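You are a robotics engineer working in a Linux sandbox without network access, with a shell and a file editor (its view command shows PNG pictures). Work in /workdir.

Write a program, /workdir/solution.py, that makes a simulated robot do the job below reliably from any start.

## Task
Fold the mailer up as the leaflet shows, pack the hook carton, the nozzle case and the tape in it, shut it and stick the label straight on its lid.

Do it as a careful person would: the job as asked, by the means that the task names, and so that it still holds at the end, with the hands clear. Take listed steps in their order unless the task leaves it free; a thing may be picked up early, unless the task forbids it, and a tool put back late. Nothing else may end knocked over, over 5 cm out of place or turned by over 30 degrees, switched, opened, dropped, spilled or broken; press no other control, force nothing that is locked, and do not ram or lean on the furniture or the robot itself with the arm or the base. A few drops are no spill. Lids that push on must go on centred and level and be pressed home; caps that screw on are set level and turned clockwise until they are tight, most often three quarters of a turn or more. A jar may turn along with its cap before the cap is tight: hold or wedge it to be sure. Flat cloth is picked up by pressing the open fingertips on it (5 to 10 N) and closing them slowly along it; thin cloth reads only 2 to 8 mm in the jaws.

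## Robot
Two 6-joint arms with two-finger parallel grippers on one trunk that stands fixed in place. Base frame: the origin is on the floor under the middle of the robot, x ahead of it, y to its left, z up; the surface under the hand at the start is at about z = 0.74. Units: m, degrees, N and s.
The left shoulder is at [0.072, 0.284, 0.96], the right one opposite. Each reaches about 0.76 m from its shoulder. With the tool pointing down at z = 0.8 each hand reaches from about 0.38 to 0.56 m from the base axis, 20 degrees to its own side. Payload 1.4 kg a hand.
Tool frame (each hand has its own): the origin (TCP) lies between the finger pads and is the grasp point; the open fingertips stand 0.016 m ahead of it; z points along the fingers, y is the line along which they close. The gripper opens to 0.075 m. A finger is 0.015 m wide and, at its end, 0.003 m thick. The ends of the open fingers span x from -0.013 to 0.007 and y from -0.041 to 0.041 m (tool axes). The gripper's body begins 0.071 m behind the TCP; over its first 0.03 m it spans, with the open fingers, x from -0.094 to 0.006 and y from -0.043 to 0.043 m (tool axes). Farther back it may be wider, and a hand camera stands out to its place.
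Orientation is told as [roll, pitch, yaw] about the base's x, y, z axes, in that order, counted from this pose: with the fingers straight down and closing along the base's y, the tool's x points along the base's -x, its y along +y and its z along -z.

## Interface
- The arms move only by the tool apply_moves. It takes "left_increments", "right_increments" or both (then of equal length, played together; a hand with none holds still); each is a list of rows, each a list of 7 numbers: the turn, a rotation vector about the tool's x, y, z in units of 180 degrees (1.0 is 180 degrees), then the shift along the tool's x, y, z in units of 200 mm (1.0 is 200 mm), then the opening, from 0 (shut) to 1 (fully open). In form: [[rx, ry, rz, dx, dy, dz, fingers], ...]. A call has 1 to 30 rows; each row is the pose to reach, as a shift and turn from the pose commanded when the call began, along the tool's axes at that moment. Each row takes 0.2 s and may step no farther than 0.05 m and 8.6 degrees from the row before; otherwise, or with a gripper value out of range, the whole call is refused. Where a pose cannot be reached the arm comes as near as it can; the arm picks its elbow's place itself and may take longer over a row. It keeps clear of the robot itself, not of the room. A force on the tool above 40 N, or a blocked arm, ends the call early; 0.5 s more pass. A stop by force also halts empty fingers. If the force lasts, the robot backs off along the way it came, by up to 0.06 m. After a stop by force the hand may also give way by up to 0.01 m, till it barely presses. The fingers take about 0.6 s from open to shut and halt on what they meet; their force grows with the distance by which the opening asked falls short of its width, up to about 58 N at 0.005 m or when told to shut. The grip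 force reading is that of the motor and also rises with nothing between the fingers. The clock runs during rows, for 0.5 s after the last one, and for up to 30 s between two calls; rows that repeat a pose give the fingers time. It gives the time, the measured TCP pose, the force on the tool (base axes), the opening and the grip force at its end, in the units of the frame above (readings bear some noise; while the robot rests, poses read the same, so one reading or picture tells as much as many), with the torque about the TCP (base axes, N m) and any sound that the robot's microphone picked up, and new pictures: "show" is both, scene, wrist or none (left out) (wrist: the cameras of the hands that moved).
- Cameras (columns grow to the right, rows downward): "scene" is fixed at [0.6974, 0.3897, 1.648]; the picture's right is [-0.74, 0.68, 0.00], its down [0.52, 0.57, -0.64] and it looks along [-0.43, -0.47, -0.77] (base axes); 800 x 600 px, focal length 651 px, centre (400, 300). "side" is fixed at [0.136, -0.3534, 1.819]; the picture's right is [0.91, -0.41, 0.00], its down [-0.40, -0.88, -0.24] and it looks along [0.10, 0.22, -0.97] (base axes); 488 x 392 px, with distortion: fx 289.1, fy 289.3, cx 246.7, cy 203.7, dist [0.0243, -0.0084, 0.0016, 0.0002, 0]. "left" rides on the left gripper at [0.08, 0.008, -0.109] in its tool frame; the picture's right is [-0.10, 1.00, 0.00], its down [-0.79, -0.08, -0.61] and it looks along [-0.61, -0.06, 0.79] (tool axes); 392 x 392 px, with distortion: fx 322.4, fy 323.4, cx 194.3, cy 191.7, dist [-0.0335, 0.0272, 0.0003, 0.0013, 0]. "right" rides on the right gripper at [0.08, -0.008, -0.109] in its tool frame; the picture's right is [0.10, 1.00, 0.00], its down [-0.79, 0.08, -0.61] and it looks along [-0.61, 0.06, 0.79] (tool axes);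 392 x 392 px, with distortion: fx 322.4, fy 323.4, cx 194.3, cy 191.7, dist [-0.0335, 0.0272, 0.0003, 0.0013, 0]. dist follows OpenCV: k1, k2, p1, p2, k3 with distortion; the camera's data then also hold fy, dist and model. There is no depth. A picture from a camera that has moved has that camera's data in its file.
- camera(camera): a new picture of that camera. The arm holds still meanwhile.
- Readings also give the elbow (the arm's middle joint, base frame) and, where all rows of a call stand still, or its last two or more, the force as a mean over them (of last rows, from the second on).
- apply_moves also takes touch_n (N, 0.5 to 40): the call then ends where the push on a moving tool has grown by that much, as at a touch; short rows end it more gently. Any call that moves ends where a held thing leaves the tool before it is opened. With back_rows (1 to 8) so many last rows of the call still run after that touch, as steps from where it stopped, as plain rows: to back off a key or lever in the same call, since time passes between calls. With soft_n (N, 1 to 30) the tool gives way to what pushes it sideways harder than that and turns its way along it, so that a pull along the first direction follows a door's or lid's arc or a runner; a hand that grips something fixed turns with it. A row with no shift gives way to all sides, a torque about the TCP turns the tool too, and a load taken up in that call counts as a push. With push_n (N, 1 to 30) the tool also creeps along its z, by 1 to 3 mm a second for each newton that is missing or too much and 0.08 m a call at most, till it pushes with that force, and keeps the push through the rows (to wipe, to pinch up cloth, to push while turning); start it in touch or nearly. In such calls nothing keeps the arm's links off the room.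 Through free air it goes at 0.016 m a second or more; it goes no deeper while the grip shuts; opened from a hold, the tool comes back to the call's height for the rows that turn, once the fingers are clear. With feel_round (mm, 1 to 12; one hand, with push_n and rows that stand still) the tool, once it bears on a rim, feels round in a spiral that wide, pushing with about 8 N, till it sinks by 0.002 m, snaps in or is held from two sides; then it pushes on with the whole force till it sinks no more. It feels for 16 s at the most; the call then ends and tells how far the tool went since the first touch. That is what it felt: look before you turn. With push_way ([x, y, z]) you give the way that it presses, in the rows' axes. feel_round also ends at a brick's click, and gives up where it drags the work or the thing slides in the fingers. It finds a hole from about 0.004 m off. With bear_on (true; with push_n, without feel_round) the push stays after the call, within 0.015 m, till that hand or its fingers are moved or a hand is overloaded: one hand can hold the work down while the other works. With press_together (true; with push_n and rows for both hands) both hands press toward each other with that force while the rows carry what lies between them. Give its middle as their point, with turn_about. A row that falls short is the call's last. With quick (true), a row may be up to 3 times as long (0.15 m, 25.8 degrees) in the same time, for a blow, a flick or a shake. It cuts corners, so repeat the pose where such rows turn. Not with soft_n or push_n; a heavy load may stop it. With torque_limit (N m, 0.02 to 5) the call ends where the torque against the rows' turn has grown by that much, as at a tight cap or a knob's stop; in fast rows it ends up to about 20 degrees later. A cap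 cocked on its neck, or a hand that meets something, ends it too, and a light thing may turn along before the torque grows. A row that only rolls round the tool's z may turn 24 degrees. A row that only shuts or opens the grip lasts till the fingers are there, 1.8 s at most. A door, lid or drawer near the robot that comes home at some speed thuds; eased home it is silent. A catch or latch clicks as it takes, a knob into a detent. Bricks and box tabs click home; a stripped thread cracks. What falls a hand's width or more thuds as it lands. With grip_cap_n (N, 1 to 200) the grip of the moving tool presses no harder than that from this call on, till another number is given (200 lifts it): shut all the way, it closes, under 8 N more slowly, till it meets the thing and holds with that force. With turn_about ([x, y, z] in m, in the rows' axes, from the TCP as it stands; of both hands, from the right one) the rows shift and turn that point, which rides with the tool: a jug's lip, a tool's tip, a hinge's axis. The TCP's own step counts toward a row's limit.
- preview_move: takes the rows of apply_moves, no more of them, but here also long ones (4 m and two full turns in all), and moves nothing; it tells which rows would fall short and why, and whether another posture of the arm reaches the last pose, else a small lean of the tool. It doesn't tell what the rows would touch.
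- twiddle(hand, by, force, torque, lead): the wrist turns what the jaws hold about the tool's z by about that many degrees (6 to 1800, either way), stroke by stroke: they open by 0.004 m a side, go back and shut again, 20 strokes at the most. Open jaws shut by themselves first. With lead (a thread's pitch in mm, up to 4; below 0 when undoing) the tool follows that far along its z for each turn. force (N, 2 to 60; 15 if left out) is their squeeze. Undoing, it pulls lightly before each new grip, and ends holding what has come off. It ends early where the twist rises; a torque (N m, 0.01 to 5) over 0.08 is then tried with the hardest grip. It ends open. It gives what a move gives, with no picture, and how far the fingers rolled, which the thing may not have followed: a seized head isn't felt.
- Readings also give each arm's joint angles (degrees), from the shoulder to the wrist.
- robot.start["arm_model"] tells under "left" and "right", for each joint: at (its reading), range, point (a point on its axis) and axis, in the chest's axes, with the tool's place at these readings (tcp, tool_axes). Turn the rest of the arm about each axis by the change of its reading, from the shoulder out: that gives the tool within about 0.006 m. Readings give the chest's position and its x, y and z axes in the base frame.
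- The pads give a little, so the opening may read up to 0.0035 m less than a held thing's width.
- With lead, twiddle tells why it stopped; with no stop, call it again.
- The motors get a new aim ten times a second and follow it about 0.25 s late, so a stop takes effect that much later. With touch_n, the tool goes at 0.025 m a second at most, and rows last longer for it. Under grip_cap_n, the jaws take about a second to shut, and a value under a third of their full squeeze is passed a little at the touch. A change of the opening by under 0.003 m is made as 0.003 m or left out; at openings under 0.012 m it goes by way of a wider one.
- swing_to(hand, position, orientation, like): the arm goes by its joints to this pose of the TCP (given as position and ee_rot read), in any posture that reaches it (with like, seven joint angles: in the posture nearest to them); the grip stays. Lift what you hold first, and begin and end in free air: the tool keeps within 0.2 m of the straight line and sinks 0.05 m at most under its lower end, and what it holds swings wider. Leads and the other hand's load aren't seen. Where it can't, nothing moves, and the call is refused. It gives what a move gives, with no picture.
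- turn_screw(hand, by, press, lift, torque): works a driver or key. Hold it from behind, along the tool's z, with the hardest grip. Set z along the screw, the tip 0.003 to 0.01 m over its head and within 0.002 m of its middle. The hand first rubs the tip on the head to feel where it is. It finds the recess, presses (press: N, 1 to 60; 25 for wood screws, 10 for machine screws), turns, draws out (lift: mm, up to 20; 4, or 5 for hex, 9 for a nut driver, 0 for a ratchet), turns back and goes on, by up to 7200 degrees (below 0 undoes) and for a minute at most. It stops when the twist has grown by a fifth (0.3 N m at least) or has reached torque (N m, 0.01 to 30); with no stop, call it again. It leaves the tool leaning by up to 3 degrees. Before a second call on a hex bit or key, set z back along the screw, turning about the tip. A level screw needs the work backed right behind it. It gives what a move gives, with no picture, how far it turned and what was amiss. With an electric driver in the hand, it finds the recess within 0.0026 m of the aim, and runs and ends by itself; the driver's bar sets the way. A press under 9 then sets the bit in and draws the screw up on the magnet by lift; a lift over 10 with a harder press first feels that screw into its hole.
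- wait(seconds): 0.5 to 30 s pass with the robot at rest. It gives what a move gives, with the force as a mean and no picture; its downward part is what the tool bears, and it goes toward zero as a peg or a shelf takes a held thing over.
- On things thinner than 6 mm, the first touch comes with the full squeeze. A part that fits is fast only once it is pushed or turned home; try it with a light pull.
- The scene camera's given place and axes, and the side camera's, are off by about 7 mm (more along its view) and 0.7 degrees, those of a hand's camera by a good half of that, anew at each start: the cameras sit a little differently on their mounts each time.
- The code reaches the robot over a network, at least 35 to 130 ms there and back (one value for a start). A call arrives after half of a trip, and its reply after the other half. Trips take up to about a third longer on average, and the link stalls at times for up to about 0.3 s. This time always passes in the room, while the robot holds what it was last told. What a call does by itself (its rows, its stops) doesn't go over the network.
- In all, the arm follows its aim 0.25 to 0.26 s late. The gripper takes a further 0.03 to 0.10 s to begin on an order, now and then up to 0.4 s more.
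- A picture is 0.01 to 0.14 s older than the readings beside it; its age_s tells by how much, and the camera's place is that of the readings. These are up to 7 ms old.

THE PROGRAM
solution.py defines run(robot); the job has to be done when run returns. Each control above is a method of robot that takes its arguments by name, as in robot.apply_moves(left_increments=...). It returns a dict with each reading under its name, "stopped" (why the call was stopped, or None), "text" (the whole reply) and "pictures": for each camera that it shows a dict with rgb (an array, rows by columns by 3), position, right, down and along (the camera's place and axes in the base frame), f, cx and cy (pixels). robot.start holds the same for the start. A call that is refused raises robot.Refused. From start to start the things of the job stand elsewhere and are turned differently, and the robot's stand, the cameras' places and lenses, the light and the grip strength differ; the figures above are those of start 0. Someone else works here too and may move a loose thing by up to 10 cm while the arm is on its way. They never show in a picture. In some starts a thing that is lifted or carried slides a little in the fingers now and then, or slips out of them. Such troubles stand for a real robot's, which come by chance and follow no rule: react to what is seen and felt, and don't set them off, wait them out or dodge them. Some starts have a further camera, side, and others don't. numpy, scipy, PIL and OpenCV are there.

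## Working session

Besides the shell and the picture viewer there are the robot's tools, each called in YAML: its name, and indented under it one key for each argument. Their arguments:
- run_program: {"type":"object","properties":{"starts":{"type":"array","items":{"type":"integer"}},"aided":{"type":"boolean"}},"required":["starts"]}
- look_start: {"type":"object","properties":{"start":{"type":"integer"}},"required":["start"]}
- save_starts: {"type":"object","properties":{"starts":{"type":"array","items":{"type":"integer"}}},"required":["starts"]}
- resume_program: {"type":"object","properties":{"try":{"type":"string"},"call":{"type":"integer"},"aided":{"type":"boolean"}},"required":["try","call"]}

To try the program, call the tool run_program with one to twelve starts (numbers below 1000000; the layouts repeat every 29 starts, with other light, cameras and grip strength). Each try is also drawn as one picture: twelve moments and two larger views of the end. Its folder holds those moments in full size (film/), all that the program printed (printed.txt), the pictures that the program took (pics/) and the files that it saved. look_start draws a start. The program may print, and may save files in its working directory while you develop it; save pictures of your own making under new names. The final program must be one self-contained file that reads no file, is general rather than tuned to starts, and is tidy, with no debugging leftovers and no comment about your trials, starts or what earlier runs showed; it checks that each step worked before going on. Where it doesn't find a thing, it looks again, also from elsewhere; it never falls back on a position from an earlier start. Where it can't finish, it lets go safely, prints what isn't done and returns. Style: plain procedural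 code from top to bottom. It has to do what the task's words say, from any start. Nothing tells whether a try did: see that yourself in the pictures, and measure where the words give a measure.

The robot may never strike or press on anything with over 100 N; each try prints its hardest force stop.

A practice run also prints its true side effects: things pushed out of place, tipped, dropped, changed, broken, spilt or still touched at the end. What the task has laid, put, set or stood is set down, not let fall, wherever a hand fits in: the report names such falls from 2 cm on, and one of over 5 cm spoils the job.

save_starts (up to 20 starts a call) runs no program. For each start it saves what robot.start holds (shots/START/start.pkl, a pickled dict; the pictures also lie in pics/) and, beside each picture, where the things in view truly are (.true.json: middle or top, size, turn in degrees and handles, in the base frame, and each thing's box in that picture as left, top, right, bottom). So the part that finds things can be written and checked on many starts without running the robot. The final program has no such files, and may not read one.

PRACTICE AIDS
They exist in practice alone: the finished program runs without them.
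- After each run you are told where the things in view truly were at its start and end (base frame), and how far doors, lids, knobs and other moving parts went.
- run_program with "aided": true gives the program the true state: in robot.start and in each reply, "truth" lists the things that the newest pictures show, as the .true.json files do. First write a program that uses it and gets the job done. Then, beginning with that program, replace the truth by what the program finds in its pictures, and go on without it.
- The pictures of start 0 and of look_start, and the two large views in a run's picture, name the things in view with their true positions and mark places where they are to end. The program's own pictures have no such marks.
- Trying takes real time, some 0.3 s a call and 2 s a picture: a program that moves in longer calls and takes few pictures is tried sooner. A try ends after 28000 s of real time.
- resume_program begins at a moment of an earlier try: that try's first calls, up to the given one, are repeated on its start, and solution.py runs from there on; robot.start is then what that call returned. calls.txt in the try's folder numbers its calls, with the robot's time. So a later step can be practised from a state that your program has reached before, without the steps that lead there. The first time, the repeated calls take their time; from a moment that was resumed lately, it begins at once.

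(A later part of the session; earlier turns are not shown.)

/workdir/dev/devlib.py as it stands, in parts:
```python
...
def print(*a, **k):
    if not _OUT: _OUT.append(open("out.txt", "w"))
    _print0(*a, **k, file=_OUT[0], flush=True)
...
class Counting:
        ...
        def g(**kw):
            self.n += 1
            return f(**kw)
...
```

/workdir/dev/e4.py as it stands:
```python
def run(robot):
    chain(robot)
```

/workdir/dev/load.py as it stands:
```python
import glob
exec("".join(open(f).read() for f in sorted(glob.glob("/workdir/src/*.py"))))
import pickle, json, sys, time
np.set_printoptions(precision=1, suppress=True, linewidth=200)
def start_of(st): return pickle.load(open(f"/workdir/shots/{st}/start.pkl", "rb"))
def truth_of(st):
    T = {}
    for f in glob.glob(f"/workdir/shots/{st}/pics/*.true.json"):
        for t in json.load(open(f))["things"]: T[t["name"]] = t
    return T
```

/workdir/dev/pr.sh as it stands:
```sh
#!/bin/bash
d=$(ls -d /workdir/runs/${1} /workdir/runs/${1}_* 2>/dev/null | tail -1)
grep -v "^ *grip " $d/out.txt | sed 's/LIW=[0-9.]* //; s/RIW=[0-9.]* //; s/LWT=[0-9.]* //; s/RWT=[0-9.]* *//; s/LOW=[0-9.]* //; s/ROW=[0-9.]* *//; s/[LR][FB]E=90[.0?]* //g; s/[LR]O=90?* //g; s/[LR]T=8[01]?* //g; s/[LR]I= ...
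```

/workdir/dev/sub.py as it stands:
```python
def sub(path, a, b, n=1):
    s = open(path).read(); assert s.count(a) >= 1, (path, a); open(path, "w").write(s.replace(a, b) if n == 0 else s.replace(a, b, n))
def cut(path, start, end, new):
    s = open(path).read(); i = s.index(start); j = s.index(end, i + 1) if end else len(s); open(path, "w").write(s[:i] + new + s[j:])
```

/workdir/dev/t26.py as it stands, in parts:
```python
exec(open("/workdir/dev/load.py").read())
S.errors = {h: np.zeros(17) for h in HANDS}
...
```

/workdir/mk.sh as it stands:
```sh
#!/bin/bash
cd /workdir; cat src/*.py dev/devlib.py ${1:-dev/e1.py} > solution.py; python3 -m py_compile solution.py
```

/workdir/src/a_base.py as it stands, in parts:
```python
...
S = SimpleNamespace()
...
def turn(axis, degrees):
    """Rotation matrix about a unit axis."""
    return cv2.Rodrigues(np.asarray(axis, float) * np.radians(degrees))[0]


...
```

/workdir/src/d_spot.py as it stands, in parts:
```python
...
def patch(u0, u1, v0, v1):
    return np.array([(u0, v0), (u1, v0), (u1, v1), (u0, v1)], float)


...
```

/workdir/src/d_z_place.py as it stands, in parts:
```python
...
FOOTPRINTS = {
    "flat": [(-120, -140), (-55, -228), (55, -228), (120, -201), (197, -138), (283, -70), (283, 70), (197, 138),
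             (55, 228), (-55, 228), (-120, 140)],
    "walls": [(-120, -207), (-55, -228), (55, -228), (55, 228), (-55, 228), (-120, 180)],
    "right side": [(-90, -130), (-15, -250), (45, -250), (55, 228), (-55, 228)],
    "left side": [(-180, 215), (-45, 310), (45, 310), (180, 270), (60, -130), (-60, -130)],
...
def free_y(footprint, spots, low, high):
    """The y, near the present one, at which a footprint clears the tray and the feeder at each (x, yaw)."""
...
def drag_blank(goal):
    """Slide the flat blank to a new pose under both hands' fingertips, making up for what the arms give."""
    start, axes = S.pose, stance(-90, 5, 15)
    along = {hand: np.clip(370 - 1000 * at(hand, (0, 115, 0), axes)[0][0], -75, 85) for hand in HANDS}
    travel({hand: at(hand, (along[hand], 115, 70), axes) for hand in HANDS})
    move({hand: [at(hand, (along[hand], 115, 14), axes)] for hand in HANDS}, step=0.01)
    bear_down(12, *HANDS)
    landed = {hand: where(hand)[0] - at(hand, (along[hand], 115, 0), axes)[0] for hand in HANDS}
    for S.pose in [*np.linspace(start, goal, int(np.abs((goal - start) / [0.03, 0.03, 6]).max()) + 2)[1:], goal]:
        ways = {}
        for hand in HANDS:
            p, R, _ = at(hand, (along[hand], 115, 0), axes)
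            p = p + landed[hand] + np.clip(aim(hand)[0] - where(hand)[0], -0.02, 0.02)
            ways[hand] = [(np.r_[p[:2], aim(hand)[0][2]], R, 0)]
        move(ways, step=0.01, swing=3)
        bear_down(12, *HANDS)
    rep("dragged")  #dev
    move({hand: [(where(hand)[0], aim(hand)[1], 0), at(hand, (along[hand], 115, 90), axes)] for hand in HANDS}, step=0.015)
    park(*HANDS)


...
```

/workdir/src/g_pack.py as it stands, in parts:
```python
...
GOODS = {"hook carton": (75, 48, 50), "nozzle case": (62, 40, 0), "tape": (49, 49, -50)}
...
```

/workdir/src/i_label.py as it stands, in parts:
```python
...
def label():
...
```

```bash
cd /workdir; cat > dev/t29.py <<'EOF'
exec(open("/workdir/dev/load.py").read())
def gap(poses):
    corners = np.array(FOOTPRINTS["flat"]) / 1000
    edge = np.linspace(corners, np.roll(corners, -1, 0), 8).reshape(-1, 2)
    return [min(-cv2.pointPolygonTest(np.float32(o), tuple(q), True) for o in S.obstacles for q in edge @ turn(Z, p[2])[:2, :2].T + p[:2]) for p in poses]
for st in range(29):
    T = truth_of(st)
    if "mailer" not in T: print(st, "no mailer"); continue
    goods = np.array([T[n]["centre"][:2] for n in GOODS]); label = np.r_[T["label"]["centre"][:2], T["label"]["yaw"] + 90]
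    row = max((a - b for a in goods for b in goods), key=np.linalg.norm)
    S.obstacles = [patch(*bounds) @ turn(Z, yaw)[:2, :2].T / 1000 + centre for bounds, yaw, centre in (
        ((-130, 130, -65, 65), np.degrees(np.arctan2(row[1], row[0])), goods.mean(0)), ((-46, 96, -60, 60), label[2], label[:2]))]
    S.pose = s = np.r_[T["mailer"]["centre"][:2], T["mailer"]["yaw"] + 90]
    x = np.clip(S.pose[0], 0.3, 0.35); g = np.array([x, free_y("flat", [(x, 4)], -0.13, 0.1), 4])
    vias = [(s + g) / 2, [s[0], g[1], s[2]], [g[0], s[1], g[2]], [g[0], g[1], s[2]], [s[0], s[1], g[2]]]
    print(st, s * [1000, 1000, 1], g * [1000, 1000, 1], np.array(gap([s, g])) * 1000, np.array([min(gap(np.r_[np.linspace(s, v, 6), np.linspace(v, g, 6)])) for v in vias]) * 1000)
EOF
python3 dev/t29.py
```

```text
0 [ 306. -111.   21.] [306. -70.   4.] [ 5.9 38.8] [5.9 5.9 2.9 5.9 2.9]
1 [ 438. -130.  -11.] [ 350. -105.    4.] [-28.5  37.9] [-28.5 -28.5 -28.5 -28.5 -31.4]
2 [ 318. -106.   -2.] [ 318. -105.    4.] [68.6 68.5] [68.5 68.5 67.5 68.5 67.5]
3 [383.   1.  -3.] [350.   0.   4.] [36.  42.4] [36. 35. 36. 36. 36.]
4 [266. -78.  -6.] [300.  20.   4.] [-38.6  34.9] [-38.6 -38.6 -47.1 -38.6 -39. ]
5 [355.  24.  13.] [350.  50.   4.] [11.8 34.9] [11.8 11.8  8.9 11.8  9.9]
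6 [318.   0.  19.] [318.  40.   4.] [13.2 37.6] [13.2 13.2 -1.5 13.2 -1.5]
7 [407. -69.  31.] [350. -70.   4.] [38.2 53.4] [37.5 37.3 38.2 38.2 35.8]
8 [ 373. -129.  -18.] [350. -50.   4.] [-28.4  38.4] [-28.4 -28.4 -28.8 -28.4 -29.6]
9 [456. -51.   4.] [350. -50.   4.] [ 2.4 36.4] [2.4 2.4 2.4 2.4 2.4]
10 [ 430. -177.  -11.] [ 350. -130.    4.] [-22.4  48.5] [-22.4 -22.4 -22.4 -22.4 -24. ]
11 [293.  22.  -4.] [300.  30.   4.] [34.2 38. ] [34.2 34.2 32.3 34.2 34.2]
12 [263. -85. -23.] [300. -40.   4.] [-16.5  31.6] [-16.5 -16.5 -16.5 -16.5 -18.2]
13 [ 357. -136.  -15.] [ 350. -115.    4.] [14.8 37.2] [14.8 14.8 12.8 14.8 12.4]
14 [421.  48.   1.] [350.  60.   4.] [-5.1 38.4] [-5.1 -5.1 -5.1 -5.1 -5.1]
15 [ 354. -126.  -12.] [350. -65.   4.] [-26.5  33.1] [-26.5 -26.5 -26.5 -26.5 -26.5]
16 [472.   1.  -5.] [350.  25.   4.] [ 2.4 36.5] [2.4 2.4 2.4 2.4 1.2]
17 [383.  92.  -6.] [350. 100.   4.] [ 7.7 14.5] [7.7 7.7 6.6 5.6 4.1]
18 [365.  36.  -5.] [350.  35.   4.] [46.7 52. ] [46.7 45.7 46.7 46.7 46.7]
19 [329.  43.  14.] [329.  45.   4.] [57.  52.6] [52.6 52.5 52.6 52.5 52.6]
20 [327. -63.  13.] [327. -55.   4.] [27. 35.] [27.  27.  26.3 27.  26.3]
21 [ 261. -104.    0.] [300. -50.   4.] [ 4.2 37.1] [  4.2   4.2 -12.3   4.2   3.6]
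22 [434.  74.   5.] [350.  75.   4.] [ 53.7 106.3] [53.7 53.7 53.7 53.7 53.7]
23 [306.  70.   1.] [306.  70.   4.] [37.2 36.3] [36.3 36.3 36.3 36.3 36.3]
24 [354. -53. -20.] [350. -55.   4.] [35.1 36. ] [31.6 30.4 32.4 30.6 32.3]
25 [300. -16.  -6.] [300.  10.   4.] [ 7.1 36.9] [7.1 7.1 6.1 7.1 6.1]
26 [412.   9. -16.] [350.  50.   4.] [-8.7 36.8] [ -8.7  -8.7  -8.7  -8.7 -10.8]
27 [309. -46.  -4.] [309.  10.   4.] [-12.7  37.4] [-12.7 -12.7 -13.7 -12.7 -13.7]
28 [330.   2.   4.] [330.  35.   4.] [ 6.3 39.3] [6.3 6.3 6.3 6.3 6.3]
```

```bash
cd /workdir; cat > dev/tr.py <<'EOF'
import sys, pickle, glob, numpy as np
run = (glob.glob(f"/workdir/runs/{sys.argv[1]}") + sorted(glob.glob(f"/workdir/runs/{sys.argv[1]}_*")))[0]
L = pickle.load(open(run + "/log.pkl", "rb")); last = {}
for i, e in enumerate(L):
    for t in e["truth"] or []:
        if t["name"] in sys.argv[2:]:
            v = (*np.round(np.array(t["centre"]) * 1000).astype(int).tolist(), round(t["yaw"]), t["tilt"])
            if t["name"] not in last or np.abs(np.subtract(v, last[t["name"]])).max() > 2: print(i, e["tag"], e["name"], "t%.0f" % e["t"], t["name"], v); last[t["name"]] = v
EOF
python3 dev/tr.py 118_start12 "hook carton" mailer; python3 dev/tr.py 118_start4 "hook carton"
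```

```text
0  scene t3 mailer (263, -85, 741, -113, 0)
0  scene t3 hook carton (274, -362, 752, -14, 0)
5  scene t41 mailer (293, -56, 742, -93, 0)
5  scene t41 hook carton (305, -370, 752, -23, 0)
7  scene t66 mailer (303, -44, 741, -88, 0)
37 raise_back_wall:7 scene t158 mailer (358, -39, 741, -105, 0)
41 raise_back_wall:21 scene t186 mailer (428, -26, 741, -78, 0)
53 raise_front_wall:7 scene t234 mailer (385, -34, 745, -84, 2)
0  scene t2 hook carton (383, -309, 752, -15, 0)
2  scene t33 hook carton (387, -309, 752, -16, 0)
```

```bash
cd /workdir; python3 - <<'EOF'
exec(open("/workdir/dev/sub.py").read())
sub("src/d_z_place.py", '''    for S.pose in [*np.linspace(start, goal, int(np.abs((goal - start) / [0.03, 0.03, 6]).max()) + 2)[1:], goal]:
''', '''    aside, poses = np.array([start[0], goal[1], start[2]]), []
    for a, b in ((start, aside), (aside, goal)):
        poses += [*np.linspace(a, b, int(np.abs((b - a) / [0.03, 0.03, 6]).max()) + 2)[1:], b]
    for S.pose in poses:
''')
sub("src/d_z_place.py", "Slide the flat blank to a new pose under both hands' fingertips, making up for what the arms give.", "Slide the flat blank to a new pose under both hands' fingertips, sideways first, making up for what the arms give.")
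EOF
./mk.sh dev/e4.py
```

```text
(no output)
```

run_program:
  starts: [1,4,12,17,8,10]
  aided: true

```text
start 1: the program ran to its end; ended at 524 s after 409 calls; force stops 1, the hardest at 40 N; side effects: order box left front ear is still touched; order box right side is still touched; order box right inner is still touched; order box left inner is still touched; picture: runs/119_start1/film.png
truly, at the start (base frame, m): mailer middle [0.438, -0.13, 0.741], turned -101.0 degrees; hook carton middle [0.455, -0.489, 0.752], turned 142.0 degrees; mailer inside top [0.441, -0.13, 0.743], turned -101.0 degrees; nozzle case middle [0.508, -0.429, 0.752], turned 132.0 degrees; tape middle [0.562, -0.37, 0.752], turned -42.0 degrees; label middle [0.423, 0.315, 0.815], turned -117.0 degrees; mailer left front ear middle [0.377, -0.001, 0.741], turned to -0.0 degrees (shut 90.0, open 0.0); mailer front wall middle [0.353, -0.113, 0.741], turned to 0.0 degrees (shut 90.0, open 0.0); mailer left outer wall middle [0.462, -0.006, 0.741], turned to -0.0 degrees (shut 90.0, open 0.0); mailer left wall top middle [0.469, 0.029, 0.741], turned to 0.0 degrees (shut 90.0, open 0.0); mailer left inner wall middle [0.476, 0.064, 0.741], turned to 0.0 degrees (shut 90.0, open 0.0); mailer right front ear middle [0.332, -0.224, 0.741], turned to -0.0 degrees (shut 90.0, open 0.0); mailer left back ear middle [0.543, -0.035, 0.741], turned to 0.0 degrees (shut 90.0, open 0.0); mailer back wall middle [0.523, -0.147, 0.741], turned to -0.0 degrees (shut 90.0, open 0.0); mailer right outer wall middle [0.413, -0.253, 0.741], turned to -0.0 degrees (shut 90.0, open 0.0); label feeder middle [0.456, 0.298, 0.777], turned -117.0 degrees
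truly, at the end (base frame, m): mailer middle [0.395, -0.11, 0.742], turned -90.0 degrees; hook carton middle [0.455, -0.489, 0.752], turned 142.0 degrees; mailer inside top [0.399, -0.11, 0.743], turned -90.0 degrees; nozzle case middle [0.508, -0.429, 0.752], turned 132.0 degrees; tape middle [0.562, -0.37, 0.752], turned -42.0 degrees; label middle [0.423, 0.315, 0.815], turned -117.0 degrees; mailer right outer wall middle [0.394, -0.204, 0.774], turned to 90.1 degrees (shut 90.0, open 0.0); mailer right inner wall middle [0.394, -0.197, 0.775], turned to 96.6 degrees (shut 90.0, open 0.0); mailer left inner wall middle [0.396, 0.022, 0.77], turned to -13.3 degrees (shut 90.0, open 0.0); mailer right front ear middle [0.364, -0.2, 0.773], turned to 89.7 degrees (shut 90.0, open 0.0); mailer left front ear middle [0.362, -0.009, 0.773], turned to 62.5 degrees (shut 90.0, open 0.0); mailer right wall top middle [0.394, -0.2, 0.807], turned to 83.9 degrees (shut 90.0, open 0.0); mailer left outer wall middle [0.396, 0.016, 0.742], turned to -0.3 degrees (shut 90.0, open 0.0); mailer left wall top middle [0.396, 0.045, 0.744], turned to 143.5 degrees (shut 90.0, open 0.0); mailer left back ear middle [0.426, -0.015, 0.773], turned to 77.3 degrees (shut 90.0, open 0.0); mailer front wall middle [0.34, -0.11, 0.774], turned to 89.2 degrees (shut 90.0, open 0.0)
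truly, parts that move: mailer left front ear turns from 90 (shut) to 0 (open) degrees: -0 at the start, -0 to 138.9 on the way, 62.5 at the end; mailer front wall turns from 90 (shut) to 0 (open) degrees: 0 at the start, 0 to 112.8 on the way, 89.2 at the end; mailer left outer wall turns from 90 (shut) to 0 (open) degrees: -0 at the start, -0.3 to 93.4 on the way, -0.3 at the end; mailer left wall top turns from 90 (shut) to 0 (open) degrees: 0 at the start, 0 to 153.6 on the way, 143.5 at the end; mailer left inner wall turns from 90 (shut) to 0 (open) degrees: 0 at the start, -25 to 12.2 on the way, -13.3 at the end; mailer right front ear turns from 90 (shut) to 0 (open) degrees: -0 at the start, -0 to 142.1 on the way, 89.7 at the end; mailer left back ear turns from 90 (shut) to 0 (open) degrees: 0 at the start, 0 to 134.5 on the way, 77.3 at the end; mailer back wall turns from 90 (shut) to 0 (open) degrees: -0 at the start, -0 to 138.8 on the way, 87.2 at the end
1 216; 2 328; FAILED the left side wall does not lock

start 4: the program ran to its end; ended at 828 s after 616 calls; force stops 0; side effects: order box right side is still touched; order box right inner is still touched; picture: runs/119_start4/film.png
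truly, at the start (base frame, m): mailer middle [0.266, -0.078, 0.741], turned -96.0 degrees; hook carton middle [0.383, -0.309, 0.752], turned -15.0 degrees; mailer inside top [0.27, -0.079, 0.743], turned -96.0 degrees; nozzle case middle [0.358, -0.385, 0.752], turned -25.0 degrees; tape middle [0.332, -0.46, 0.752], turned 161.0 degrees; label middle [0.286, 0.362, 0.815], turned -79.0 degrees; mailer left outer wall middle [0.279, 0.047, 0.741], turned to -0.0 degrees (shut 90.0, open 0.0); mailer left wall top middle [0.282, 0.083, 0.741], turned to 0.0 degrees (shut 90.0, open 0.0); mailer left back ear middle [0.362, 0.027, 0.741], turned to 0.0 degrees (shut 90.0, open 0.0); mailer left front ear middle [0.193, 0.043, 0.741], turned to -0.0 degrees (shut 90.0, open 0.0); mailer left inner wall middle [0.286, 0.118, 0.741], turned to 0.0 degrees (shut 90.0, open 0.0); mailer back wall middle [0.352, -0.087, 0.741], turned to -0.0 degrees (shut 90.0, open 0.0); mailer front wall middle [0.18, -0.07, 0.741], turned to 0.0 degrees (shut 90.0, open 0.0); mailer left lid wing middle [0.447, 0.01, 0.741], turned to 0.0 degrees (shut 90.0, open 0.0); mailer right inner wall middle [0.247, -0.274, 0.741], turned to 0.0 degrees (shut 90.0, open 0.0); mailer right wall top middle [0.25, -0.239, 0.741], turned to 0.0 degrees (shut 90.0, open 0.0)
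truly, at the end (base frame, m): mailer middle [0.413, -0.03, 0.741], turned -93.0 degrees; hook carton middle [0.413, 0.021, 0.751], turned -2.0 degrees; mailer inside top [0.417, -0.03, 0.743], turned -93.0 degrees; nozzle case middle [0.419, -0.032, 0.751], turned 167.0 degrees; tape middle [0.419, -0.079, 0.751], turned -163.0 degrees; label middle [0.286, 0.362, 0.815], turned -79.0 degrees; mailer right wall top middle [0.409, -0.119, 0.807], turned to 82.3 degrees (shut 90.0, open 0.0); mailer right front ear middle [0.379, -0.118, 0.773], turned to 89.5 degrees (shut 90.0, open 0.0); mailer right inner wall middle [0.409, -0.116, 0.775], turned to 98.0 degrees (shut 90.0, open 0.0); mailer right outer wall middle [0.409, -0.123, 0.774], turned to 89.8 degrees (shut 90.0, open 0.0); mailer right lid wing middle [0.447, -0.116, 0.862], turned to 82.9 degrees (shut 90.0, open 0.0); mailer front wall middle [0.359, -0.027, 0.774], turned to 89.6 degrees (shut 90.0, open 0.0); mailer back wall middle [0.467, -0.032, 0.774], turned to 90.4 degrees (shut 90.0, open 0.0); mailer left wall top middle [0.418, 0.061, 0.807], turned to 80.8 degrees (shut 90.0, open 0.0); mailer lid middle [0.474, -0.033, 0.858], turned to -8.9 degrees (shut 90.0, open 0.0); mailer tuck flap middle [0.455, -0.032, 0.921], turned to 76.3 degrees (shut 90.0, open 0.0)
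truly, parts that move: mailer left outer wall turns from 90 (shut) to 0 (open) degrees: -0 at the start, -0 to 90.5 on the way, 89.6 at the end; mailer left wall top turns from 90 (shut) to 0 (open) degrees: 0 at the start, 0 to 99 on the way, 80.8 at the end; mailer left back ear turns from 90 (shut) to 0 (open) degrees: 0 at the start, -0.2 to 140.1 on the way, 89.5 at the end; mailer left front ear turns from 90 (shut) to 0 (open) degrees: -0 at the start, -0 to 141.1 on the way, 89.5 at the end; mailer left inner wall turns from 90 (shut) to 0 (open) degrees: 0 at the start, 0 to 106.5 on the way, 98.4 at the end; mailer back wall turns from 90 (shut) to 0 (open) degrees: -0 at the start, -0 to 139.3 on the way, 90.4 at the end; mailer front wall turns from 90 (shut) to 0 (open) degrees: 0 at the start, -0.4 to 113.3 on the way, 89.6 at the end; mailer left lid wing turns from 90 (shut) to 0 (open) degrees: 0 at the start, -18.7 to 96.2 on the way, 11.2 at the end
1 184; 2 292; 3 367; 4 448; FAILED the left wing does not stay in

start 12: the program ran to its end; ended at 627 s after 473 calls; force stops 2, the hardest at 51 N; side effects: none; picture: runs/119_start12/film.png
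truly, at the start (base frame, m): mailer middle [0.263, -0.085, 0.741], turned -113.0 degrees; hook carton middle [0.274, -0.362, 0.752], turned -14.0 degrees; mailer inside top [0.267, -0.086, 0.743], turned -113.0 degrees; nozzle case middle [0.249, -0.438, 0.752], turned -24.0 degrees; tape middle [0.223, -0.513, 0.752], turned 162.0 degrees; label middle [0.334, 0.3, 0.815], turned -65.0 degrees; mailer left outer wall middle [0.313, 0.031, 0.741], turned to -0.0 degrees (shut 90.0, open 0.0); mailer front wall middle [0.184, -0.05, 0.741], turned to 0.0 degrees (shut 90.0, open 0.0); mailer left front ear middle [0.23, 0.054, 0.741], turned to -0.0 degrees (shut 90.0, open 0.0); mailer back wall middle [0.343, -0.119, 0.741], turned to -0.0 degrees (shut 90.0, open 0.0); mailer left wall top middle [0.328, 0.064, 0.741], turned to 0.0 degrees (shut 90.0, open 0.0); mailer left back ear middle [0.386, -0.014, 0.741], turned to 0.0 degrees (shut 90.0, open 0.0); mailer left inner wall middle [0.342, 0.096, 0.741], turned to 0.0 degrees (shut 90.0, open 0.0); mailer right outer wall middle [0.213, -0.2, 0.741], turned to -0.0 degrees (shut 90.0, open 0.0); mailer right front ear middle [0.14, -0.155, 0.741], turned to -0.0 degrees (shut 90.0, open 0.0); mailer right back ear middle [0.296, -0.223, 0.741], turned to 0.0 degrees (shut 90.0, open 0.0)
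truly, at the end (base frame, m): mailer middle [0.393, -0.106, 0.741], turned -94.0 degrees; hook carton middle [0.398, -0.058, 0.751], turned -3.0 degrees; mailer inside top [0.397, -0.106, 0.743], turned -94.0 degrees; nozzle case middle [0.184, -0.381, 0.756], turned -17.0 degrees; tape middle [0.224, -0.513, 0.752], turned 161.0 degrees; label middle [0.334, 0.3, 0.815], turned -65.0 degrees; label feeder middle [0.368, 0.316, 0.777], turned -65.0 degrees; mailer front wall middle [0.339, -0.101, 0.774], turned to 89.1 degrees (shut 90.0, open 0.0); mailer tuck flap middle [0.451, -0.11, 0.94], turned to 0.0 degrees (shut 90.0, open 0.0); mailer right wall top middle [0.387, -0.195, 0.807], turned to 81.6 degrees (shut 90.0, open 0.0); mailer left wall top middle [0.4, -0.016, 0.807], turned to 79.9 degrees (shut 90.0, open 0.0); mailer lid middle [0.449, -0.11, 0.859], turned to -0.4 degrees (shut 90.0, open 0.0); mailer right inner wall middle [0.387, -0.192, 0.776], turned to 97.7 degrees (shut 90.0, open 0.0); mailer left inner wall middle [0.4, -0.019, 0.776], turned to 99.4 degrees (shut 90.0, open 0.0); mailer left lid wing middle [0.457, -0.004, 0.859], turned to 0.0 degrees (shut 90.0, open 0.0); mailer right outer wall middle [0.386, -0.199, 0.774], turned to 89.6 degrees (shut 90.0, open 0.0)
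truly, parts that move: mailer left outer wall turns from 90 (shut) to 0 (open) degrees: -0 at the start, -0 to 93.2 on the way, 89.6 at the end; mailer front wall turns from 90 (shut) to 0 (open) degrees: 0 at the start, -0.1 to 113.7 on the way, 89.1 at the end; mailer left front ear turns from 90 (shut) to 0 (open) degrees: -0 at the start, -0 to 140.7 on the way, 89.5 at the end; mailer back wall turns from 90 (shut) to 0 (open) degrees: -0 at the start, -0 to 140 on the way, 89.2 at the end; mailer left wall top turns from 90 (shut) to 0 (open) degrees: 0 at the start, 0 to 98.7 on the way, 79.9 at the end; mailer left back ear turns from 90 (shut) to 0 (open) degrees: 0 at the start, -1.1 to 146.1 on the way, 89.5 at the end; mailer left inner wall turns from 90 (shut) to 0 (open) degrees: 0 at the start, 0 to 108 on the way, 99.4 at the end; mailer right outer wall turns from 90 (shut) to 0 (open) degrees: -0 at the start, -0 to 91.9 on the way, 89.6 at the end
1 194; 2 316; 3 397; FAILED the nozzle case is not found

start 17: the program ran to its end; ended at 810 s after 619 calls; force stops 0; side effects: order box right side is still touched; order box right inner is still touched; picture: runs/119_start17/film.png
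truly, at the start (base frame, m): mailer middle [0.383, 0.092, 0.741], turned -96.0 degrees; hook carton middle [0.351, -0.219, 0.752], turned 39.0 degrees; mailer inside top [0.387, 0.092, 0.743], turned -96.0 degrees; nozzle case middle [0.397, -0.285, 0.752], turned 29.0 degrees; tape middle [0.443, -0.351, 0.752], turned -145.0 degrees; label middle [0.444, 0.465, 0.815], turned -111.0 degrees; mailer right inner wall middle [0.361, -0.104, 0.741], turned to 0.0 degrees (shut 90.0, open 0.0); mailer right wall top middle [0.365, -0.069, 0.741], turned to 0.0 degrees (shut 90.0, open 0.0); mailer right outer wall middle [0.369, -0.033, 0.741], turned to -0.0 degrees (shut 90.0, open 0.0); mailer right front ear middle [0.285, -0.011, 0.741], turned to -0.0 degrees (shut 90.0, open 0.0); mailer front wall middle [0.297, 0.102, 0.741], turned to 0.0 degrees (shut 90.0, open 0.0); mailer right back ear middle [0.455, -0.03, 0.741], turned to 0.0 degrees (shut 90.0, open 0.0); order tray middle [0.397, -0.285, 0.746], turned 35.0 degrees; mailer left front ear middle [0.311, 0.215, 0.741], turned to -0.0 degrees (shut 90.0, open 0.0); mailer left outer wall middle [0.397, 0.217, 0.741], turned to -0.0 degrees (shut 90.0, open 0.0); mailer back wall middle [0.469, 0.083, 0.741], turned to -0.0 degrees (shut 90.0, open 0.0)
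truly, at the end (base frame, m): mailer middle [0.398, 0.011, 0.742], turned -90.0 degrees; hook carton middle [0.391, 0.062, 0.751], turned 0.0 degrees; mailer inside top [0.402, 0.011, 0.743], turned -90.0 degrees; nozzle case middle [0.404, 0.014, 0.751], turned -1.0 degrees; tape middle [0.383, -0.044, 0.751], turned -147.0 degrees; label middle [0.444, 0.465, 0.815], turned -111.0 degrees; mailer right wall top middle [0.397, -0.079, 0.807], turned to 83.1 degrees (shut 90.0, open 0.0); mailer right front ear middle [0.367, -0.079, 0.773], turned to 89.5 degrees (shut 90.0, open 0.0); mailer right inner wall middle [0.397, -0.076, 0.775], turned to 97.3 degrees (shut 90.0, open 0.0); mailer right outer wall middle [0.397, -0.082, 0.774], turned to 89.7 degrees (shut 90.0, open 0.0); mailer right lid wing middle [0.441, -0.075, 0.863], turned to 80.7 degrees (shut 90.0, open 0.0); mailer front wall middle [0.344, 0.012, 0.774], turned to 89.6 degrees (shut 90.0, open 0.0); mailer back wall middle [0.452, 0.011, 0.774], turned to 89.0 degrees (shut 90.0, open 0.0); mailer left wall top middle [0.399, 0.101, 0.807], turned to 81.7 degrees (shut 90.0, open 0.0); mailer lid middle [0.464, 0.011, 0.858], turned to -11.5 degrees (shut 90.0, open 0.0); mailer tuck flap middle [0.45, 0.011, 0.922], turned to 76.1 degrees (shut 90.0, open 0.0)
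truly, parts that move: mailer right inner wall turns from 90 (shut) to 0 (open) degrees: 0 at the start, -0.1 to 105.7 on the way, 97.3 at the end; mailer right wall top turns from 90 (shut) to 0 (open) degrees: 0 at the start, -0.1 to 98.9 on the way, 83.1 at the end; mailer right outer wall turns from 90 (shut) to 0 (open) degrees: -0 at the start, -0 to 90.4 on the way, 89.7 at the end; mailer right front ear turns from 90 (shut) to 0 (open) degrees: -0 at the start, -0 to 136.1 on the way, 89.5 at the end; mailer front wall turns from 90 (shut) to 0 (open) degrees: 0 at the start, -0.4 to 111.7 on the way, 89.6 at the end; mailer right back ear turns from 90 (shut) to 0 (open) degrees: 0 at the start, -12.9 to 132.2 on the way, 89.5 at the end; mailer left front ear turns from 90 (shut) to 0 (open) degrees: -0 at the start, -0 to 145.2 on the way, 89.5 at the end; mailer left outer wall turns from 90 (shut) to 0 (open) degrees: -0 at the start, -0 to 90.4 on the way, 89.6 at the end
1 188; 2 299; 3 379; 4 451; FAILED the left wing does not stay in

start 8: the program ran to its end; ended at 574 s after 442 calls; force stops 0; side effects: none; picture: runs/119_start8/film.png
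truly, at the start (base frame, m): mailer middle [0.373, -0.129, 0.741], turned -108.0 degrees; hook carton middle [0.55, -0.492, 0.752], turned -124.0 degrees; mailer inside top [0.377, -0.13, 0.743], turned -108.0 degrees; nozzle case middle [0.487, -0.443, 0.752], turned -134.0 degrees; tape middle [0.424, -0.394, 0.752], turned 52.0 degrees; label middle [0.407, 0.303, 0.815], turned -76.0 degrees; mailer left front ear middle [0.326, 0.005, 0.741], turned to -0.0 degrees (shut 90.0, open 0.0); mailer front wall middle [0.291, -0.103, 0.741], turned to 0.0 degrees (shut 90.0, open 0.0); mailer left outer wall middle [0.411, -0.009, 0.741], turned to -0.0 degrees (shut 90.0, open 0.0); mailer left wall top middle [0.422, 0.025, 0.741], turned to 0.0 degrees (shut 90.0, open 0.0); mailer left inner wall middle [0.432, 0.059, 0.741], turned to 0.0 degrees (shut 90.0, open 0.0); mailer right front ear middle [0.257, -0.212, 0.741], turned to -0.0 degrees (shut 90.0, open 0.0); mailer left back ear middle [0.488, -0.046, 0.741], turned to 0.0 degrees (shut 90.0, open 0.0); mailer back wall middle [0.455, -0.155, 0.741], turned to -0.0 degrees (shut 90.0, open 0.0); mailer right outer wall middle [0.335, -0.249, 0.741], turned to -0.0 degrees (shut 90.0, open 0.0); mailer right wall top middle [0.324, -0.283, 0.741], turned to 0.0 degrees (shut 90.0, open 0.0)
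truly, at the end (base frame, m): mailer middle [0.386, 0.112, 0.741], turned -75.0 degrees; hook carton middle [0.417, -0.04, 0.748], turned -168.0 degrees; mailer inside top [0.39, 0.113, 0.743], turned -75.0 degrees; nozzle case middle [0.487, -0.443, 0.752], turned -134.0 degrees; tape middle [0.424, -0.394, 0.752], turned 52.0 degrees; label middle [0.407, 0.303, 0.815], turned -76.0 degrees; mailer right wall top middle [0.41, 0.025, 0.807], turned to 82.8 degrees (shut 90.0, open 0.0); mailer right lid wing middle [0.473, 0.027, 0.859], turned to -14.6 degrees (shut 90.0, open 0.0); mailer left lid wing middle [0.411, 0.228, 0.859], turned to 0.0 degrees (shut 90.0, open 0.0); mailer right outer wall middle [0.411, 0.022, 0.774], turned to 89.6 degrees (shut 90.0, open 0.0); mailer left wall top middle [0.362, 0.199, 0.807], turned to 80.1 degrees (shut 90.0, open 0.0); label feeder middle [0.444, 0.312, 0.777], turned -76.0 degrees; mailer left outer wall middle [0.361, 0.202, 0.774], turned to 89.6 degrees (shut 90.0, open 0.0); mailer left inner wall middle [0.363, 0.195, 0.776], turned to 99.2 degrees (shut 90.0, open 0.0); mailer left back ear middle [0.391, 0.207, 0.773], turned to 89.5 degrees (shut 90.0, open 0.0); mailer front wall middle [0.334, 0.097, 0.774], turned to 89.3 degrees (shut 90.0, open 0.0)
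truly, parts that move: mailer left front ear turns from 90 (shut) to 0 (open) degrees: -0 at the start, -0 to 139.8 on the way, 89.5 at the end; mailer front wall turns from 90 (shut) to 0 (open) degrees: 0 at the start, 0 to 114 on the way, 89.3 at the end; mailer left outer wall turns from 90 (shut) to 0 (open) degrees: -0 at the start, -0 to 92 on the way, 89.6 at the end; mailer left wall top turns from 90 (shut) to 0 (open) degrees: 0 at the start, 0 to 99.1 on the way, 80.1 at the end; mailer left inner wall turns from 90 (shut) to 0 (open) degrees: 0 at the start, 0 to 110.1 on the way, 99.2 at the end; mailer right front ear turns from 90 (shut) to 0 (open) degrees: -0 at the start, -0 to 141.2 on the way, 89.5 at the end; mailer left back ear turns from 90 (shut) to 0 (open) degrees: 0 at the start, 0 to 134.9 on the way, 89.5 at the end; mailer back wall turns from 90 (shut) to 0 (open) degrees: -0 at the start, -0.1 to 139 on the way, 89.7 at the end
1 219; 2 329; 3 411; FAILED the mailer is not seen as it should be

start 10: the program ran to its end; ended at 624 s after 481 calls; force stops 1, the hardest at 55 N; side effects: none; picture: runs/119_start10/film.png
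truly, at the start (base frame, m): mailer middle [0.43, -0.177, 0.741], turned -101.0 degrees; hook carton middle [0.544, -0.429, 0.752], turned 69.0 degrees; mailer inside top [0.433, -0.178, 0.743], turned -101.0 degrees; nozzle case middle [0.616, -0.463, 0.752], turned 59.0 degrees; tape middle [0.688, -0.497, 0.752], turned -115.0 degrees; label middle [0.461, 0.259, 0.815], turned -101.0 degrees; mailer left front ear middle [0.369, -0.049, 0.741], turned to -0.0 degrees (shut 90.0, open 0.0); mailer front wall middle [0.345, -0.16, 0.741], turned to 0.0 degrees (shut 90.0, open 0.0); mailer left wall top middle [0.462, -0.019, 0.741], turned to 0.0 degrees (shut 90.0, open 0.0); mailer left outer wall middle [0.455, -0.054, 0.741], turned to -0.0 degrees (shut 90.0, open 0.0); mailer left inner wall middle [0.469, 0.016, 0.741], turned to 0.0 degrees (shut 90.0, open 0.0); mailer left back ear middle [0.536, -0.082, 0.741], turned to 0.0 degrees (shut 90.0, open 0.0); mailer right front ear middle [0.324, -0.272, 0.741], turned to -0.0 degrees (shut 90.0, open 0.0); mailer right inner wall middle [0.391, -0.37, 0.741], turned to 0.0 degrees (shut 90.0, open 0.0); label feeder middle [0.498, 0.252, 0.777], turned -101.0 degrees; mailer back wall middle [0.515, -0.194, 0.741], turned to -0.0 degrees (shut 90.0, open 0.0)
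truly, at the end (base frame, m): mailer middle [0.348, 0.004, 0.741], turned -43.0 degrees; hook carton middle [0.353, -0.013, 0.751], turned 29.0 degrees; mailer inside top [0.351, 0.007, 0.743], turned -43.0 degrees; nozzle case middle [0.366, 0.013, 0.767], turned -133.0 degrees; tape middle [0.379, -0.043, 0.761], turned -74.0 degrees; label middle [0.461, 0.259, 0.815], turned -101.0 degrees; mailer left wall top middle [0.282, 0.065, 0.807], turned to 81.3 degrees (shut 90.0, open 0.0); mailer left outer wall middle [0.28, 0.067, 0.774], turned to 89.6 degrees (shut 90.0, open 0.0); mailer left inner wall middle [0.285, 0.063, 0.776], turned to 98.0 degrees (shut 90.0, open 0.0); mailer left lid wing middle [0.307, 0.114, 0.859], turned to 5.8 degrees (shut 90.0, open 0.0); mailer front wall middle [0.312, -0.036, 0.774], turned to 89.9 degrees (shut 90.0, open 0.0); mailer lid middle [0.386, 0.044, 0.859], turned to -0.3 degrees (shut 90.0, open 0.0); mailer back wall middle [0.385, 0.043, 0.774], turned to 89.5 degrees (shut 90.0, open 0.0); mailer tuck flap middle [0.387, 0.045, 0.94], turned to -0.1 degrees (shut 90.0, open 0.0); mailer right wall top middle [0.414, -0.058, 0.806], turned to 93.1 degrees (shut 90.0, open 0.0); mailer right inner wall middle [0.412, -0.055, 0.774], turned to 86.3 degrees (shut 90.0, open 0.0)
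truly, parts that move: mailer left front ear turns from 90 (shut) to 0 (open) degrees: -0 at the start, -0 to 137.9 on the way, 89.5 at the end; mailer front wall turns from 90 (shut) to 0 (open) degrees: 0 at the start, 0 to 112.2 on the way, 89.9 at the end; mailer left wall top turns from 90 (shut) to 0 (open) degrees: 0 at the start, 0 to 99.4 on the way, 81.3 at the end; mailer left outer wall turns from 90 (shut) to 0 (open) degrees: -0 at the start, -0 to 91.4 on the way, 89.6 at the end; mailer left inner wall turns from 90 (shut) to 0 (open) degrees: 0 at the start, 0 to 107.7 on the way, 98 at the end; mailer left back ear turns from 90 (shut) to 0 (open) degrees: 0 at the start, 0 to 128.9 on the way, 89.5 at the end; mailer right front ear turns from 90 (shut) to 0 (open) degrees: -0 at the start, -0 to 142 on the way, 89.5 at the end; mailer right inner wall turns from 90 (shut) to 0 (open) degrees: 0 at the start, -0.1 to 109.7 on the way, 86.3 at the end
1 175; 2 297; 3 379; 4 472; FAILED the left side wall is not caught
```

```bash
cd /workdir; cat > dev/sec.sh <<'EOF'
#!/bin/bash
# section of a run's log after checkpoint $2 (up to the next one, or $3 more)
/workdir/dev/pr.sh $1 | awk -v a="CK $2 " -v b="CK $(( $2 + ${3:-1} )) " 'index($0,a)==1{p=1} p{print} index($0,b)==1{exit}' | sed 's/\[ /[/g; s/ \]/]/g; s/\. / /g; s/\.\]/]/g'
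EOF
chmod +x dev/sec.sh; dev/sec.sh 119_start1 1 2
```

```text
CK 1 call 216 t 272.9 wall 487
lean l tip [-71.9 69.4 39.8] lag [20.3 -24.9 13] rot [-5.7 -4.6 -0.3] F [0.4 -1.2 13.5] op 2.5 
prepare_side:2 c227 t282 (385 -29 1) moved -5 6 1 err [0.2 0.6 0] tilt 0.4 sh 0.96 front=81/81
prepare_side:7 c239 t302 (384 -29 1) moved -0 -0 -0 err [-0 0.4 -0.1] tilt 0.3 sh 0.98 back=63/63 RBE=75
prepare_side:7 c251 t321 (384 -29 1) moved -0 0 -0 err [-0.1 0.6 -0.2] tilt 0.4 sh 0.98 back=63/63 RFE=79/81
prepare_side:14 c267 t343 (384 -30 1) moved -0 -0 -0 err [-0.2 0.1 -0.2] tilt 0.3 sh 0.98 RO=43/43 RT=6/6
prepare_sides:6 c275 t349 (400 -106 1) moved 10 9 1 err [0.1 -0.5 -0] tilt 0.3 sh 0.98 
lean r tip [-65.3 -61.1 44.2] lag [20.7 12.4 9.9] rot [2.7 -4.7 1] F [-2.4 -1.5 19.3] op 2.5 
prepare_side:2 c287 t362 (400 -106 0) moved -1 0 -0 err [-0.5 -0.6 -0.2] tilt 0.5 sh 0.99 front=79/79
prepare_side:7 c299 t382 (400 -106 0) moved 0 -0 -0 err [-0.4 -0.9 -0.3] tilt 0.7 sh 0.99 back=62/61 LBE=76
prepare_side:7 c311 t402 (402 -108 -1) moved 2 -1 -1 err [-0.6 -1 -0.3] tilt 0.5 sh 0.99 back=62/61 LFE=77/80
prepare_side:14 c328 t424 (402 -109 -1) moved -0 -1 0 err [-0.8 -2.1 -0.2] tilt 0.2 sh 0.98 LO=43/43 LT=3/1
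CK 2 call 328 t 424.2 wall 947
lock_sides:2 c334 t429 (401 -108 0) moved -1 0 1 err [-0.7 -1.9 -0.2] tilt 0.4 sh 0.98 front=89/89 LFE=78/84 LO=39/40
pinch_ears:18 c344 t440 (400 -107 0) moved -1 1 0 err [-1.1 -2.1 -0.5] tilt 0.7 sh 0.99 back=76 LFE=80/85 LBE=78/77
pinch_ears:29 c352 t446 (401 -108 0) moved 1 -0 -0 err [-0.6 -1.8 0.1] tilt 0.3 sh 0.98 back=87 LFE=91/90 LBE=93/90 RO=39/34
lean l tip [5.1 93.2 7.3] lag [25.8 -18.7 21.1] rot [-3.9 -6.6 0.9] F [-1.2 -0.9 19.4] op 2.0 
lock_sides:5 c362 t456 (401 -107 0) moved 0 1 -0 err [-0.7 -1.1 -0.1] tilt 0.2 sh 0.97 front=91/90 LBE=93/89 RO=34
squeezed r tip [-4.5 -83.8 26.3] lag [3.5 6.2 2.3] rot [2.2 -0.5 -0.1] F [1.1 -2.5 4.3] op 18.0 
slid LBE=89.4 LFE=89.4 RBE=89.4 RFE=89.4 
 r tip [0.7 -84.7 9.6] lag [8.7 5.3 7.6] rot [1.4 -1.3 -0.2] F [-7.8 -1.4 20.9] op 21.7 
STOP stopped in row 2 (left hand): the force on the tool passed its limit a
SHORT stopped in row 2 (left hand): the force on the tool passed its limit at 40 N (the readings are from after the stop); the commanded pos
squeezed r tip [-5.1 -87.1 25.4] lag [-0 -0 0] rot [0 0 0] F [3.7 1.1 -1.7] op 8.5 stopped in row 2 (left hand): the force on the to
SOUND heard: click, click
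slid LBE=89.2 LFE=89.0 RBE=89.5 RFE=89.5 
 r tip [4.4 -88.5 7.3] lag [4.4 1.5 5.3] rot [0.2 -1.3 0.6] F [-4.1 1.1 14.4] op 9.2 
lean r tip [-5.3 -94.7 14.2] lag [47.9 14.1 27.8] rot [3.8 -11.9 -1.5] F [0 1.7 17.2] op 8.8 
lock_sides:9 c389 t492 (398 -111 -1) moved -2 -4 -1 err [-0.9 -2.1 -0.2] tilt 0.3 sh 0.94 front=86/89 LO=27
squeezed l tip [-12.5 117.4 32.6] lag [-4.5 27.4 8.6] rot [8.2 -0 -1.1] F [-7.6 0.9 26.9] op 32.0 
slid FW=90.2 LBE=77.3 LFE=53.3 LIW=-14.5 RFE=89.5 
 l tip [-12.8 123.9 14.9] lag [-4.8 33.9 12.9] rot [9.1 0 0.3] F [-6.2 3.7 34.5] op 32.0 
squeezed l tip [-7.3 125.4 21.9] lag [-7.3 35.4 3.9] rot [8.9 0.5 2.4] F [-3.1 -6.1 18.3] op 27.0 
slid FW=90.5 LBE=77.2 LFE=52.0 LIW=-22.2 RFE=89.5 
 l tip [-8 127.1 14.6] lag [-8 37.1 12.6] rot [9.6 0.9 0.3] F [-8.8 2.8 35.7] op 28.8 
squeezed l tip [-7.2 119.3 23.5] lag [6.8 29.3 -4.5] rot [7.1 -2.8 3.3] F [3.9 -3.7 -10.5] op 32.0 
slid FW=89.3 LBE=77.3 LFE=62.4 LIW=-21.8 RFE=89.5 
 l tip [-9.7 120.8 14.6] lag [4.3 30.8 12.6] rot [8.4 -2.1 0.6] F [-5.5 4.2 30.2] op 34.5 
FAILED the left side wall does not lock
```

```bash
cd /workdir; for s in 4 12 17 8 10; do echo "== $s"; dev/sec.sh 119_start$s 2 | grep -v "^slid\|^CK" | sed 's/moved .* sh [0-9.]*//; s/rot \[[^]]*\]//'; done
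```

```text
== 4
lock_sides:2 c298 t384 (393 -20 -0)  front=89/90 LFE=80/85
pinch_ears:18 c308 t394 (395 -20 -0)  back=77 LBE=81/81 RO=42/37
pinch_ears:29 c315 t400 (394 -20 -0)  back=90 LFE=91/90 LBE=92/90
lean l tip [3 91.7 7.5] lag [30.2 -20.5 19.6]  F [-0.6 0.3 14.4] op 2.2 
lock_sides:5 c325 t409 (394 -20 -0)  front=91/90 RO=36
squeezed r tip [-6.2 -89.4 25.8] lag [1.8 0.6 1.8]  F [1.7 0.3 3.5] op 8.5 
SOUND heard: click, click
 r tip [-1.2 -90.5 8.4] lag [6.8 -0.5 6.4]  F [-3.2 -1 14] op 9.3 heard: click, click
lean r tip [3.1 -92 17.4] lag [32.3 16.3 21.1]  F [1.3 1 16.8] op 8.6 
lock_sides:9 c346 t438 (393 -21 0)  LBE=88 LO=31
squeezed l tip [-6.4 90.3 26] lag [1.6 0.3 2]  F [-2.1 3.8 2.5] op 8.5 
SOUND heard: click, click
 l tip [-2.3 91.6 9.3] lag [5.7 1.6 7.3]  F [-2.3 2.8 14] op 9.2 heard: click, click
lock_sides:13 c366 t464 (394 -21 -0)  
== 12
lock_sides:2 c322 t428 (396 -110 0)  front=87/90
pinch_ears:18 c332 t440 (395 -110 0)  back=78/77 LBE=85/86
pinch_ears:29 c340 t446 (395 -110 0)  back=88 LFE=93/91 LBE=88/91
lean l tip [5.6 91.2 9.1] lag [24.9 -19.3 21]  F [-0.3 1 15.2] op 2.2 
lock_sides:5 c350 t456 (396 -109 0)  front=91/90
STOP stopped in row 4 (left hand): the force on the tool passed its limit a
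SHORT stopped in row 4 (left hand): the force on the tool passed its limit at 40 N (the readings are from after the stop); the commanded pos
squeezed r tip [-5.7 -90.4 26.1] lag [-0 -0 -0]  F [-0.7 -0.4 0.2] op 8.6 stopped in row 4 (left hand): the force on the t
STOP stopped in row 4 (right hand): the force on the tool passed its limit 
SOUND heard: click, click
SHORT stopped in row 4 (right hand): the force on the tool passed its limit at 51 N (the readings are from after the stop); the commanded po
 r tip [-4.1 -92.2 23.3] lag [0 -0 0]  F [-4.5 -1.5 11.7] op 9.1 stopped in row 4 (right hand): the force on the tool pas
lean r tip [-3.3 -92.1 11.1] lag [35.1 11.4 19.5]  F [0.7 0.8 25.6] op 8.4 
lock_sides:9 c371 t485 (397 -111 0)  front=86/90 LO=34
squeezed l tip [-6.3 86.8 27.9] lag [1.7 -3.2 3.9]  F [-4.2 5.4 9.3] op 17.5 
 l tip [-1.8 88 10.4] lag [6.2 -2 8.4]  F [-2 1.8 12] op 18.5 
squeezed l tip [-3.8 92.3 22.4] lag [-3.8 2.3 4.4]  F [-8.6 5.3 12.1] op 8.4 
SOUND heard: click, click
 l tip [-0.4 92 8.4] lag [-0.4 2 6.4]  F [-6.3 5.1 15.3] op 9.6 
lock_sides:13 c396 t518 (387 -114 -4)  
== 17
lock_sides:2 c305 t386 (392 56 -0)  front=89/90 LFE=80/85
pinch_ears:18 c315 t396 (392 55 -1)  back=76 LFE=80/85 LBE=79/78
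pinch_ears:29 c322 t402 (393 54 -1)  back=87 LFE=92/91 LBE=92/91 RO=35/31
lean l tip [4 91.6 9.2] lag [30.2 -11.4 18.9]  F [1.7 -0.3 13] op 2.2 
lock_sides:5 c332 t411 (393 55 -1)  front=91/90 RO=31
squeezed r tip [-7.4 -82.3 26.6] lag [0.6 7.7 2.6]  F [0 -1.9 4.8] op 18.6 
 r tip [-3.5 -83.9 13.3] lag [4.5 6.1 11.3]  F [-8.1 -3.6 23.9] op 21.4 
squeezed r tip [-0.8 -88.8 23.9] lag [-0.8 1.2 5.9]  F [-9.5 -3.1 16.6] op 8.4 
SOUND heard: click, click
 r tip [3 -88.6 10.1] lag [3 1.4 8.1]  F [-5 -2.1 18.6] op 9.6 
lean r tip [3.3 -92.5 17.9] lag [27.7 16.2 20.8]  F [3.4 4.8 13] op 8.7 
lock_sides:9 c358 t444 (395 54 0)  LFE=87 LBE=88 LO=31
squeezed l tip [-6.8 88.5 24.3] lag [1.2 -1.5 0.3]  F [3.6 -1.8 0.4] op 8.4 
SOUND heard: click, click
 l tip [-1.4 90.2 8.8] lag [6.6 0.2 6.8]  F [-3.1 -1 14.6] op 9.3 heard: click, click
lock_sides:13 c378 t470 (396 54 0)  
== 8
lock_sides:2 c335 t440 (397 -103 0)  front=89/89 LO=40/40
pinch_ears:18 c345 t451 (397 -102 1)  back=76/76 LBE=79/78
pinch_ears:29 c353 t458 (398 -102 0)  back=88 LFE=91/91 LBE=93/91 LO=37/36 RBE=79/82
lean l tip [4.8 89.9 6.3] lag [26.3 -20.1 21.2]  F [0.1 -0.9 18.5] op 2.3 
lock_sides:5 c363 t467 (398 -103 0)  front=90/90
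squeezed r tip [-5.6 -84.8 26.1] lag [2.4 5.2 2.1]  F [1.2 -3.9 4.6] op 18.2 
 r tip [-0.4 -86.5 9.2] lag [7.6 3.5 7.2]  F [-5.6 0.1 20] op 20.5 
squeezed r tip [-3.1 -91 22.3] lag [-3.1 -1 4.3]  F [-14.5 -2.8 28.4] op 8.5 
SOUND heard: click, click
 r tip [3.4 -89.9 7.2] lag [3.4 0.1 5.2]  F [-4.8 -0.4 13.7] op 9.2 
lean r tip [0.4 -92 17.6] lag [44.4 13.6 26.7]  F [1.2 -1.4 15.5] op 8.5 
lock_sides:9 c390 t504 (399 -102 1)  LFE=87 LBE=88 LO=30
squeezed l tip [-7 88 25.6] lag [1 -2 1.6]  F [0.4 -0.8 0.5] op 8.5 
SOUND heard: click, click
 l tip [-3.3 89.7 12.8] lag [4.7 -0.3 10.8]  F [-5.3 4 17.8] op 9.2 heard: click, click
lock_sides:13 c410 t531 (398 -104 1)  
== 10
lock_sides:2 c303 t390 (396 -143 -1)  front=88/89 LFE=79/84 LT=9/6
pinch_ears:18 c313 t401 (395 -143 -0)  back=76 LBE=75/74
pinch_ears:29 c321 t408 (396 -142 -1)  back=89 LFE=91/91 LBE=88/91
lean l tip [3.4 92 4.9] lag [24 -17.2 21.5]  F [-1.8 1.3 18.8] op 2.3 
lock_sides:5 c331 t417 (396 -143 -1)  front=91/90 RO=38
squeezed r tip [-4.5 -88.8 25.7] lag [3.5 1.2 1.7]  F [-4.6 -2.1 2.6] op 8.4 
SOUND heard: click, click
 r tip [-0.3 -89.4 8.4] lag [7.7 0.6 6.4]  F [-5.1 -1.4 15.9] op 9.1 heard: click, click
lean r tip [-0.2 -91.4 17.2] lag [52.2 10.4 28.9]  F [3.4 1.9 16.5] op 8.7 
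lock_sides:9 c353 t446 (395 -143 -1)  LFE=85 LO=29
squeezed l tip [-2.8 74.8 27.9] lag [5.2 -15.2 3.9]  F [0.8 -1.6 0.7] op 19.8 
 l tip [-1.2 75.4 19] lag [6.8 -14.6 17]  F [-7.2 2.2 23.9] op 21.3 
squeezed l tip [-4.3 83 24.3] lag [-4.3 -7 6.3]  F [-3.5 -5.8 11.6] op 8.7 
SOUND heard: click, click
 l tip [-0.6 82.9 12.3] lag [-0.6 -7.1 10.3]  F [-3.7 -2.8 16.5] op 9.5 heard: click, click
lock_sides:13 c378 t478 (398 -152 -3)  
```

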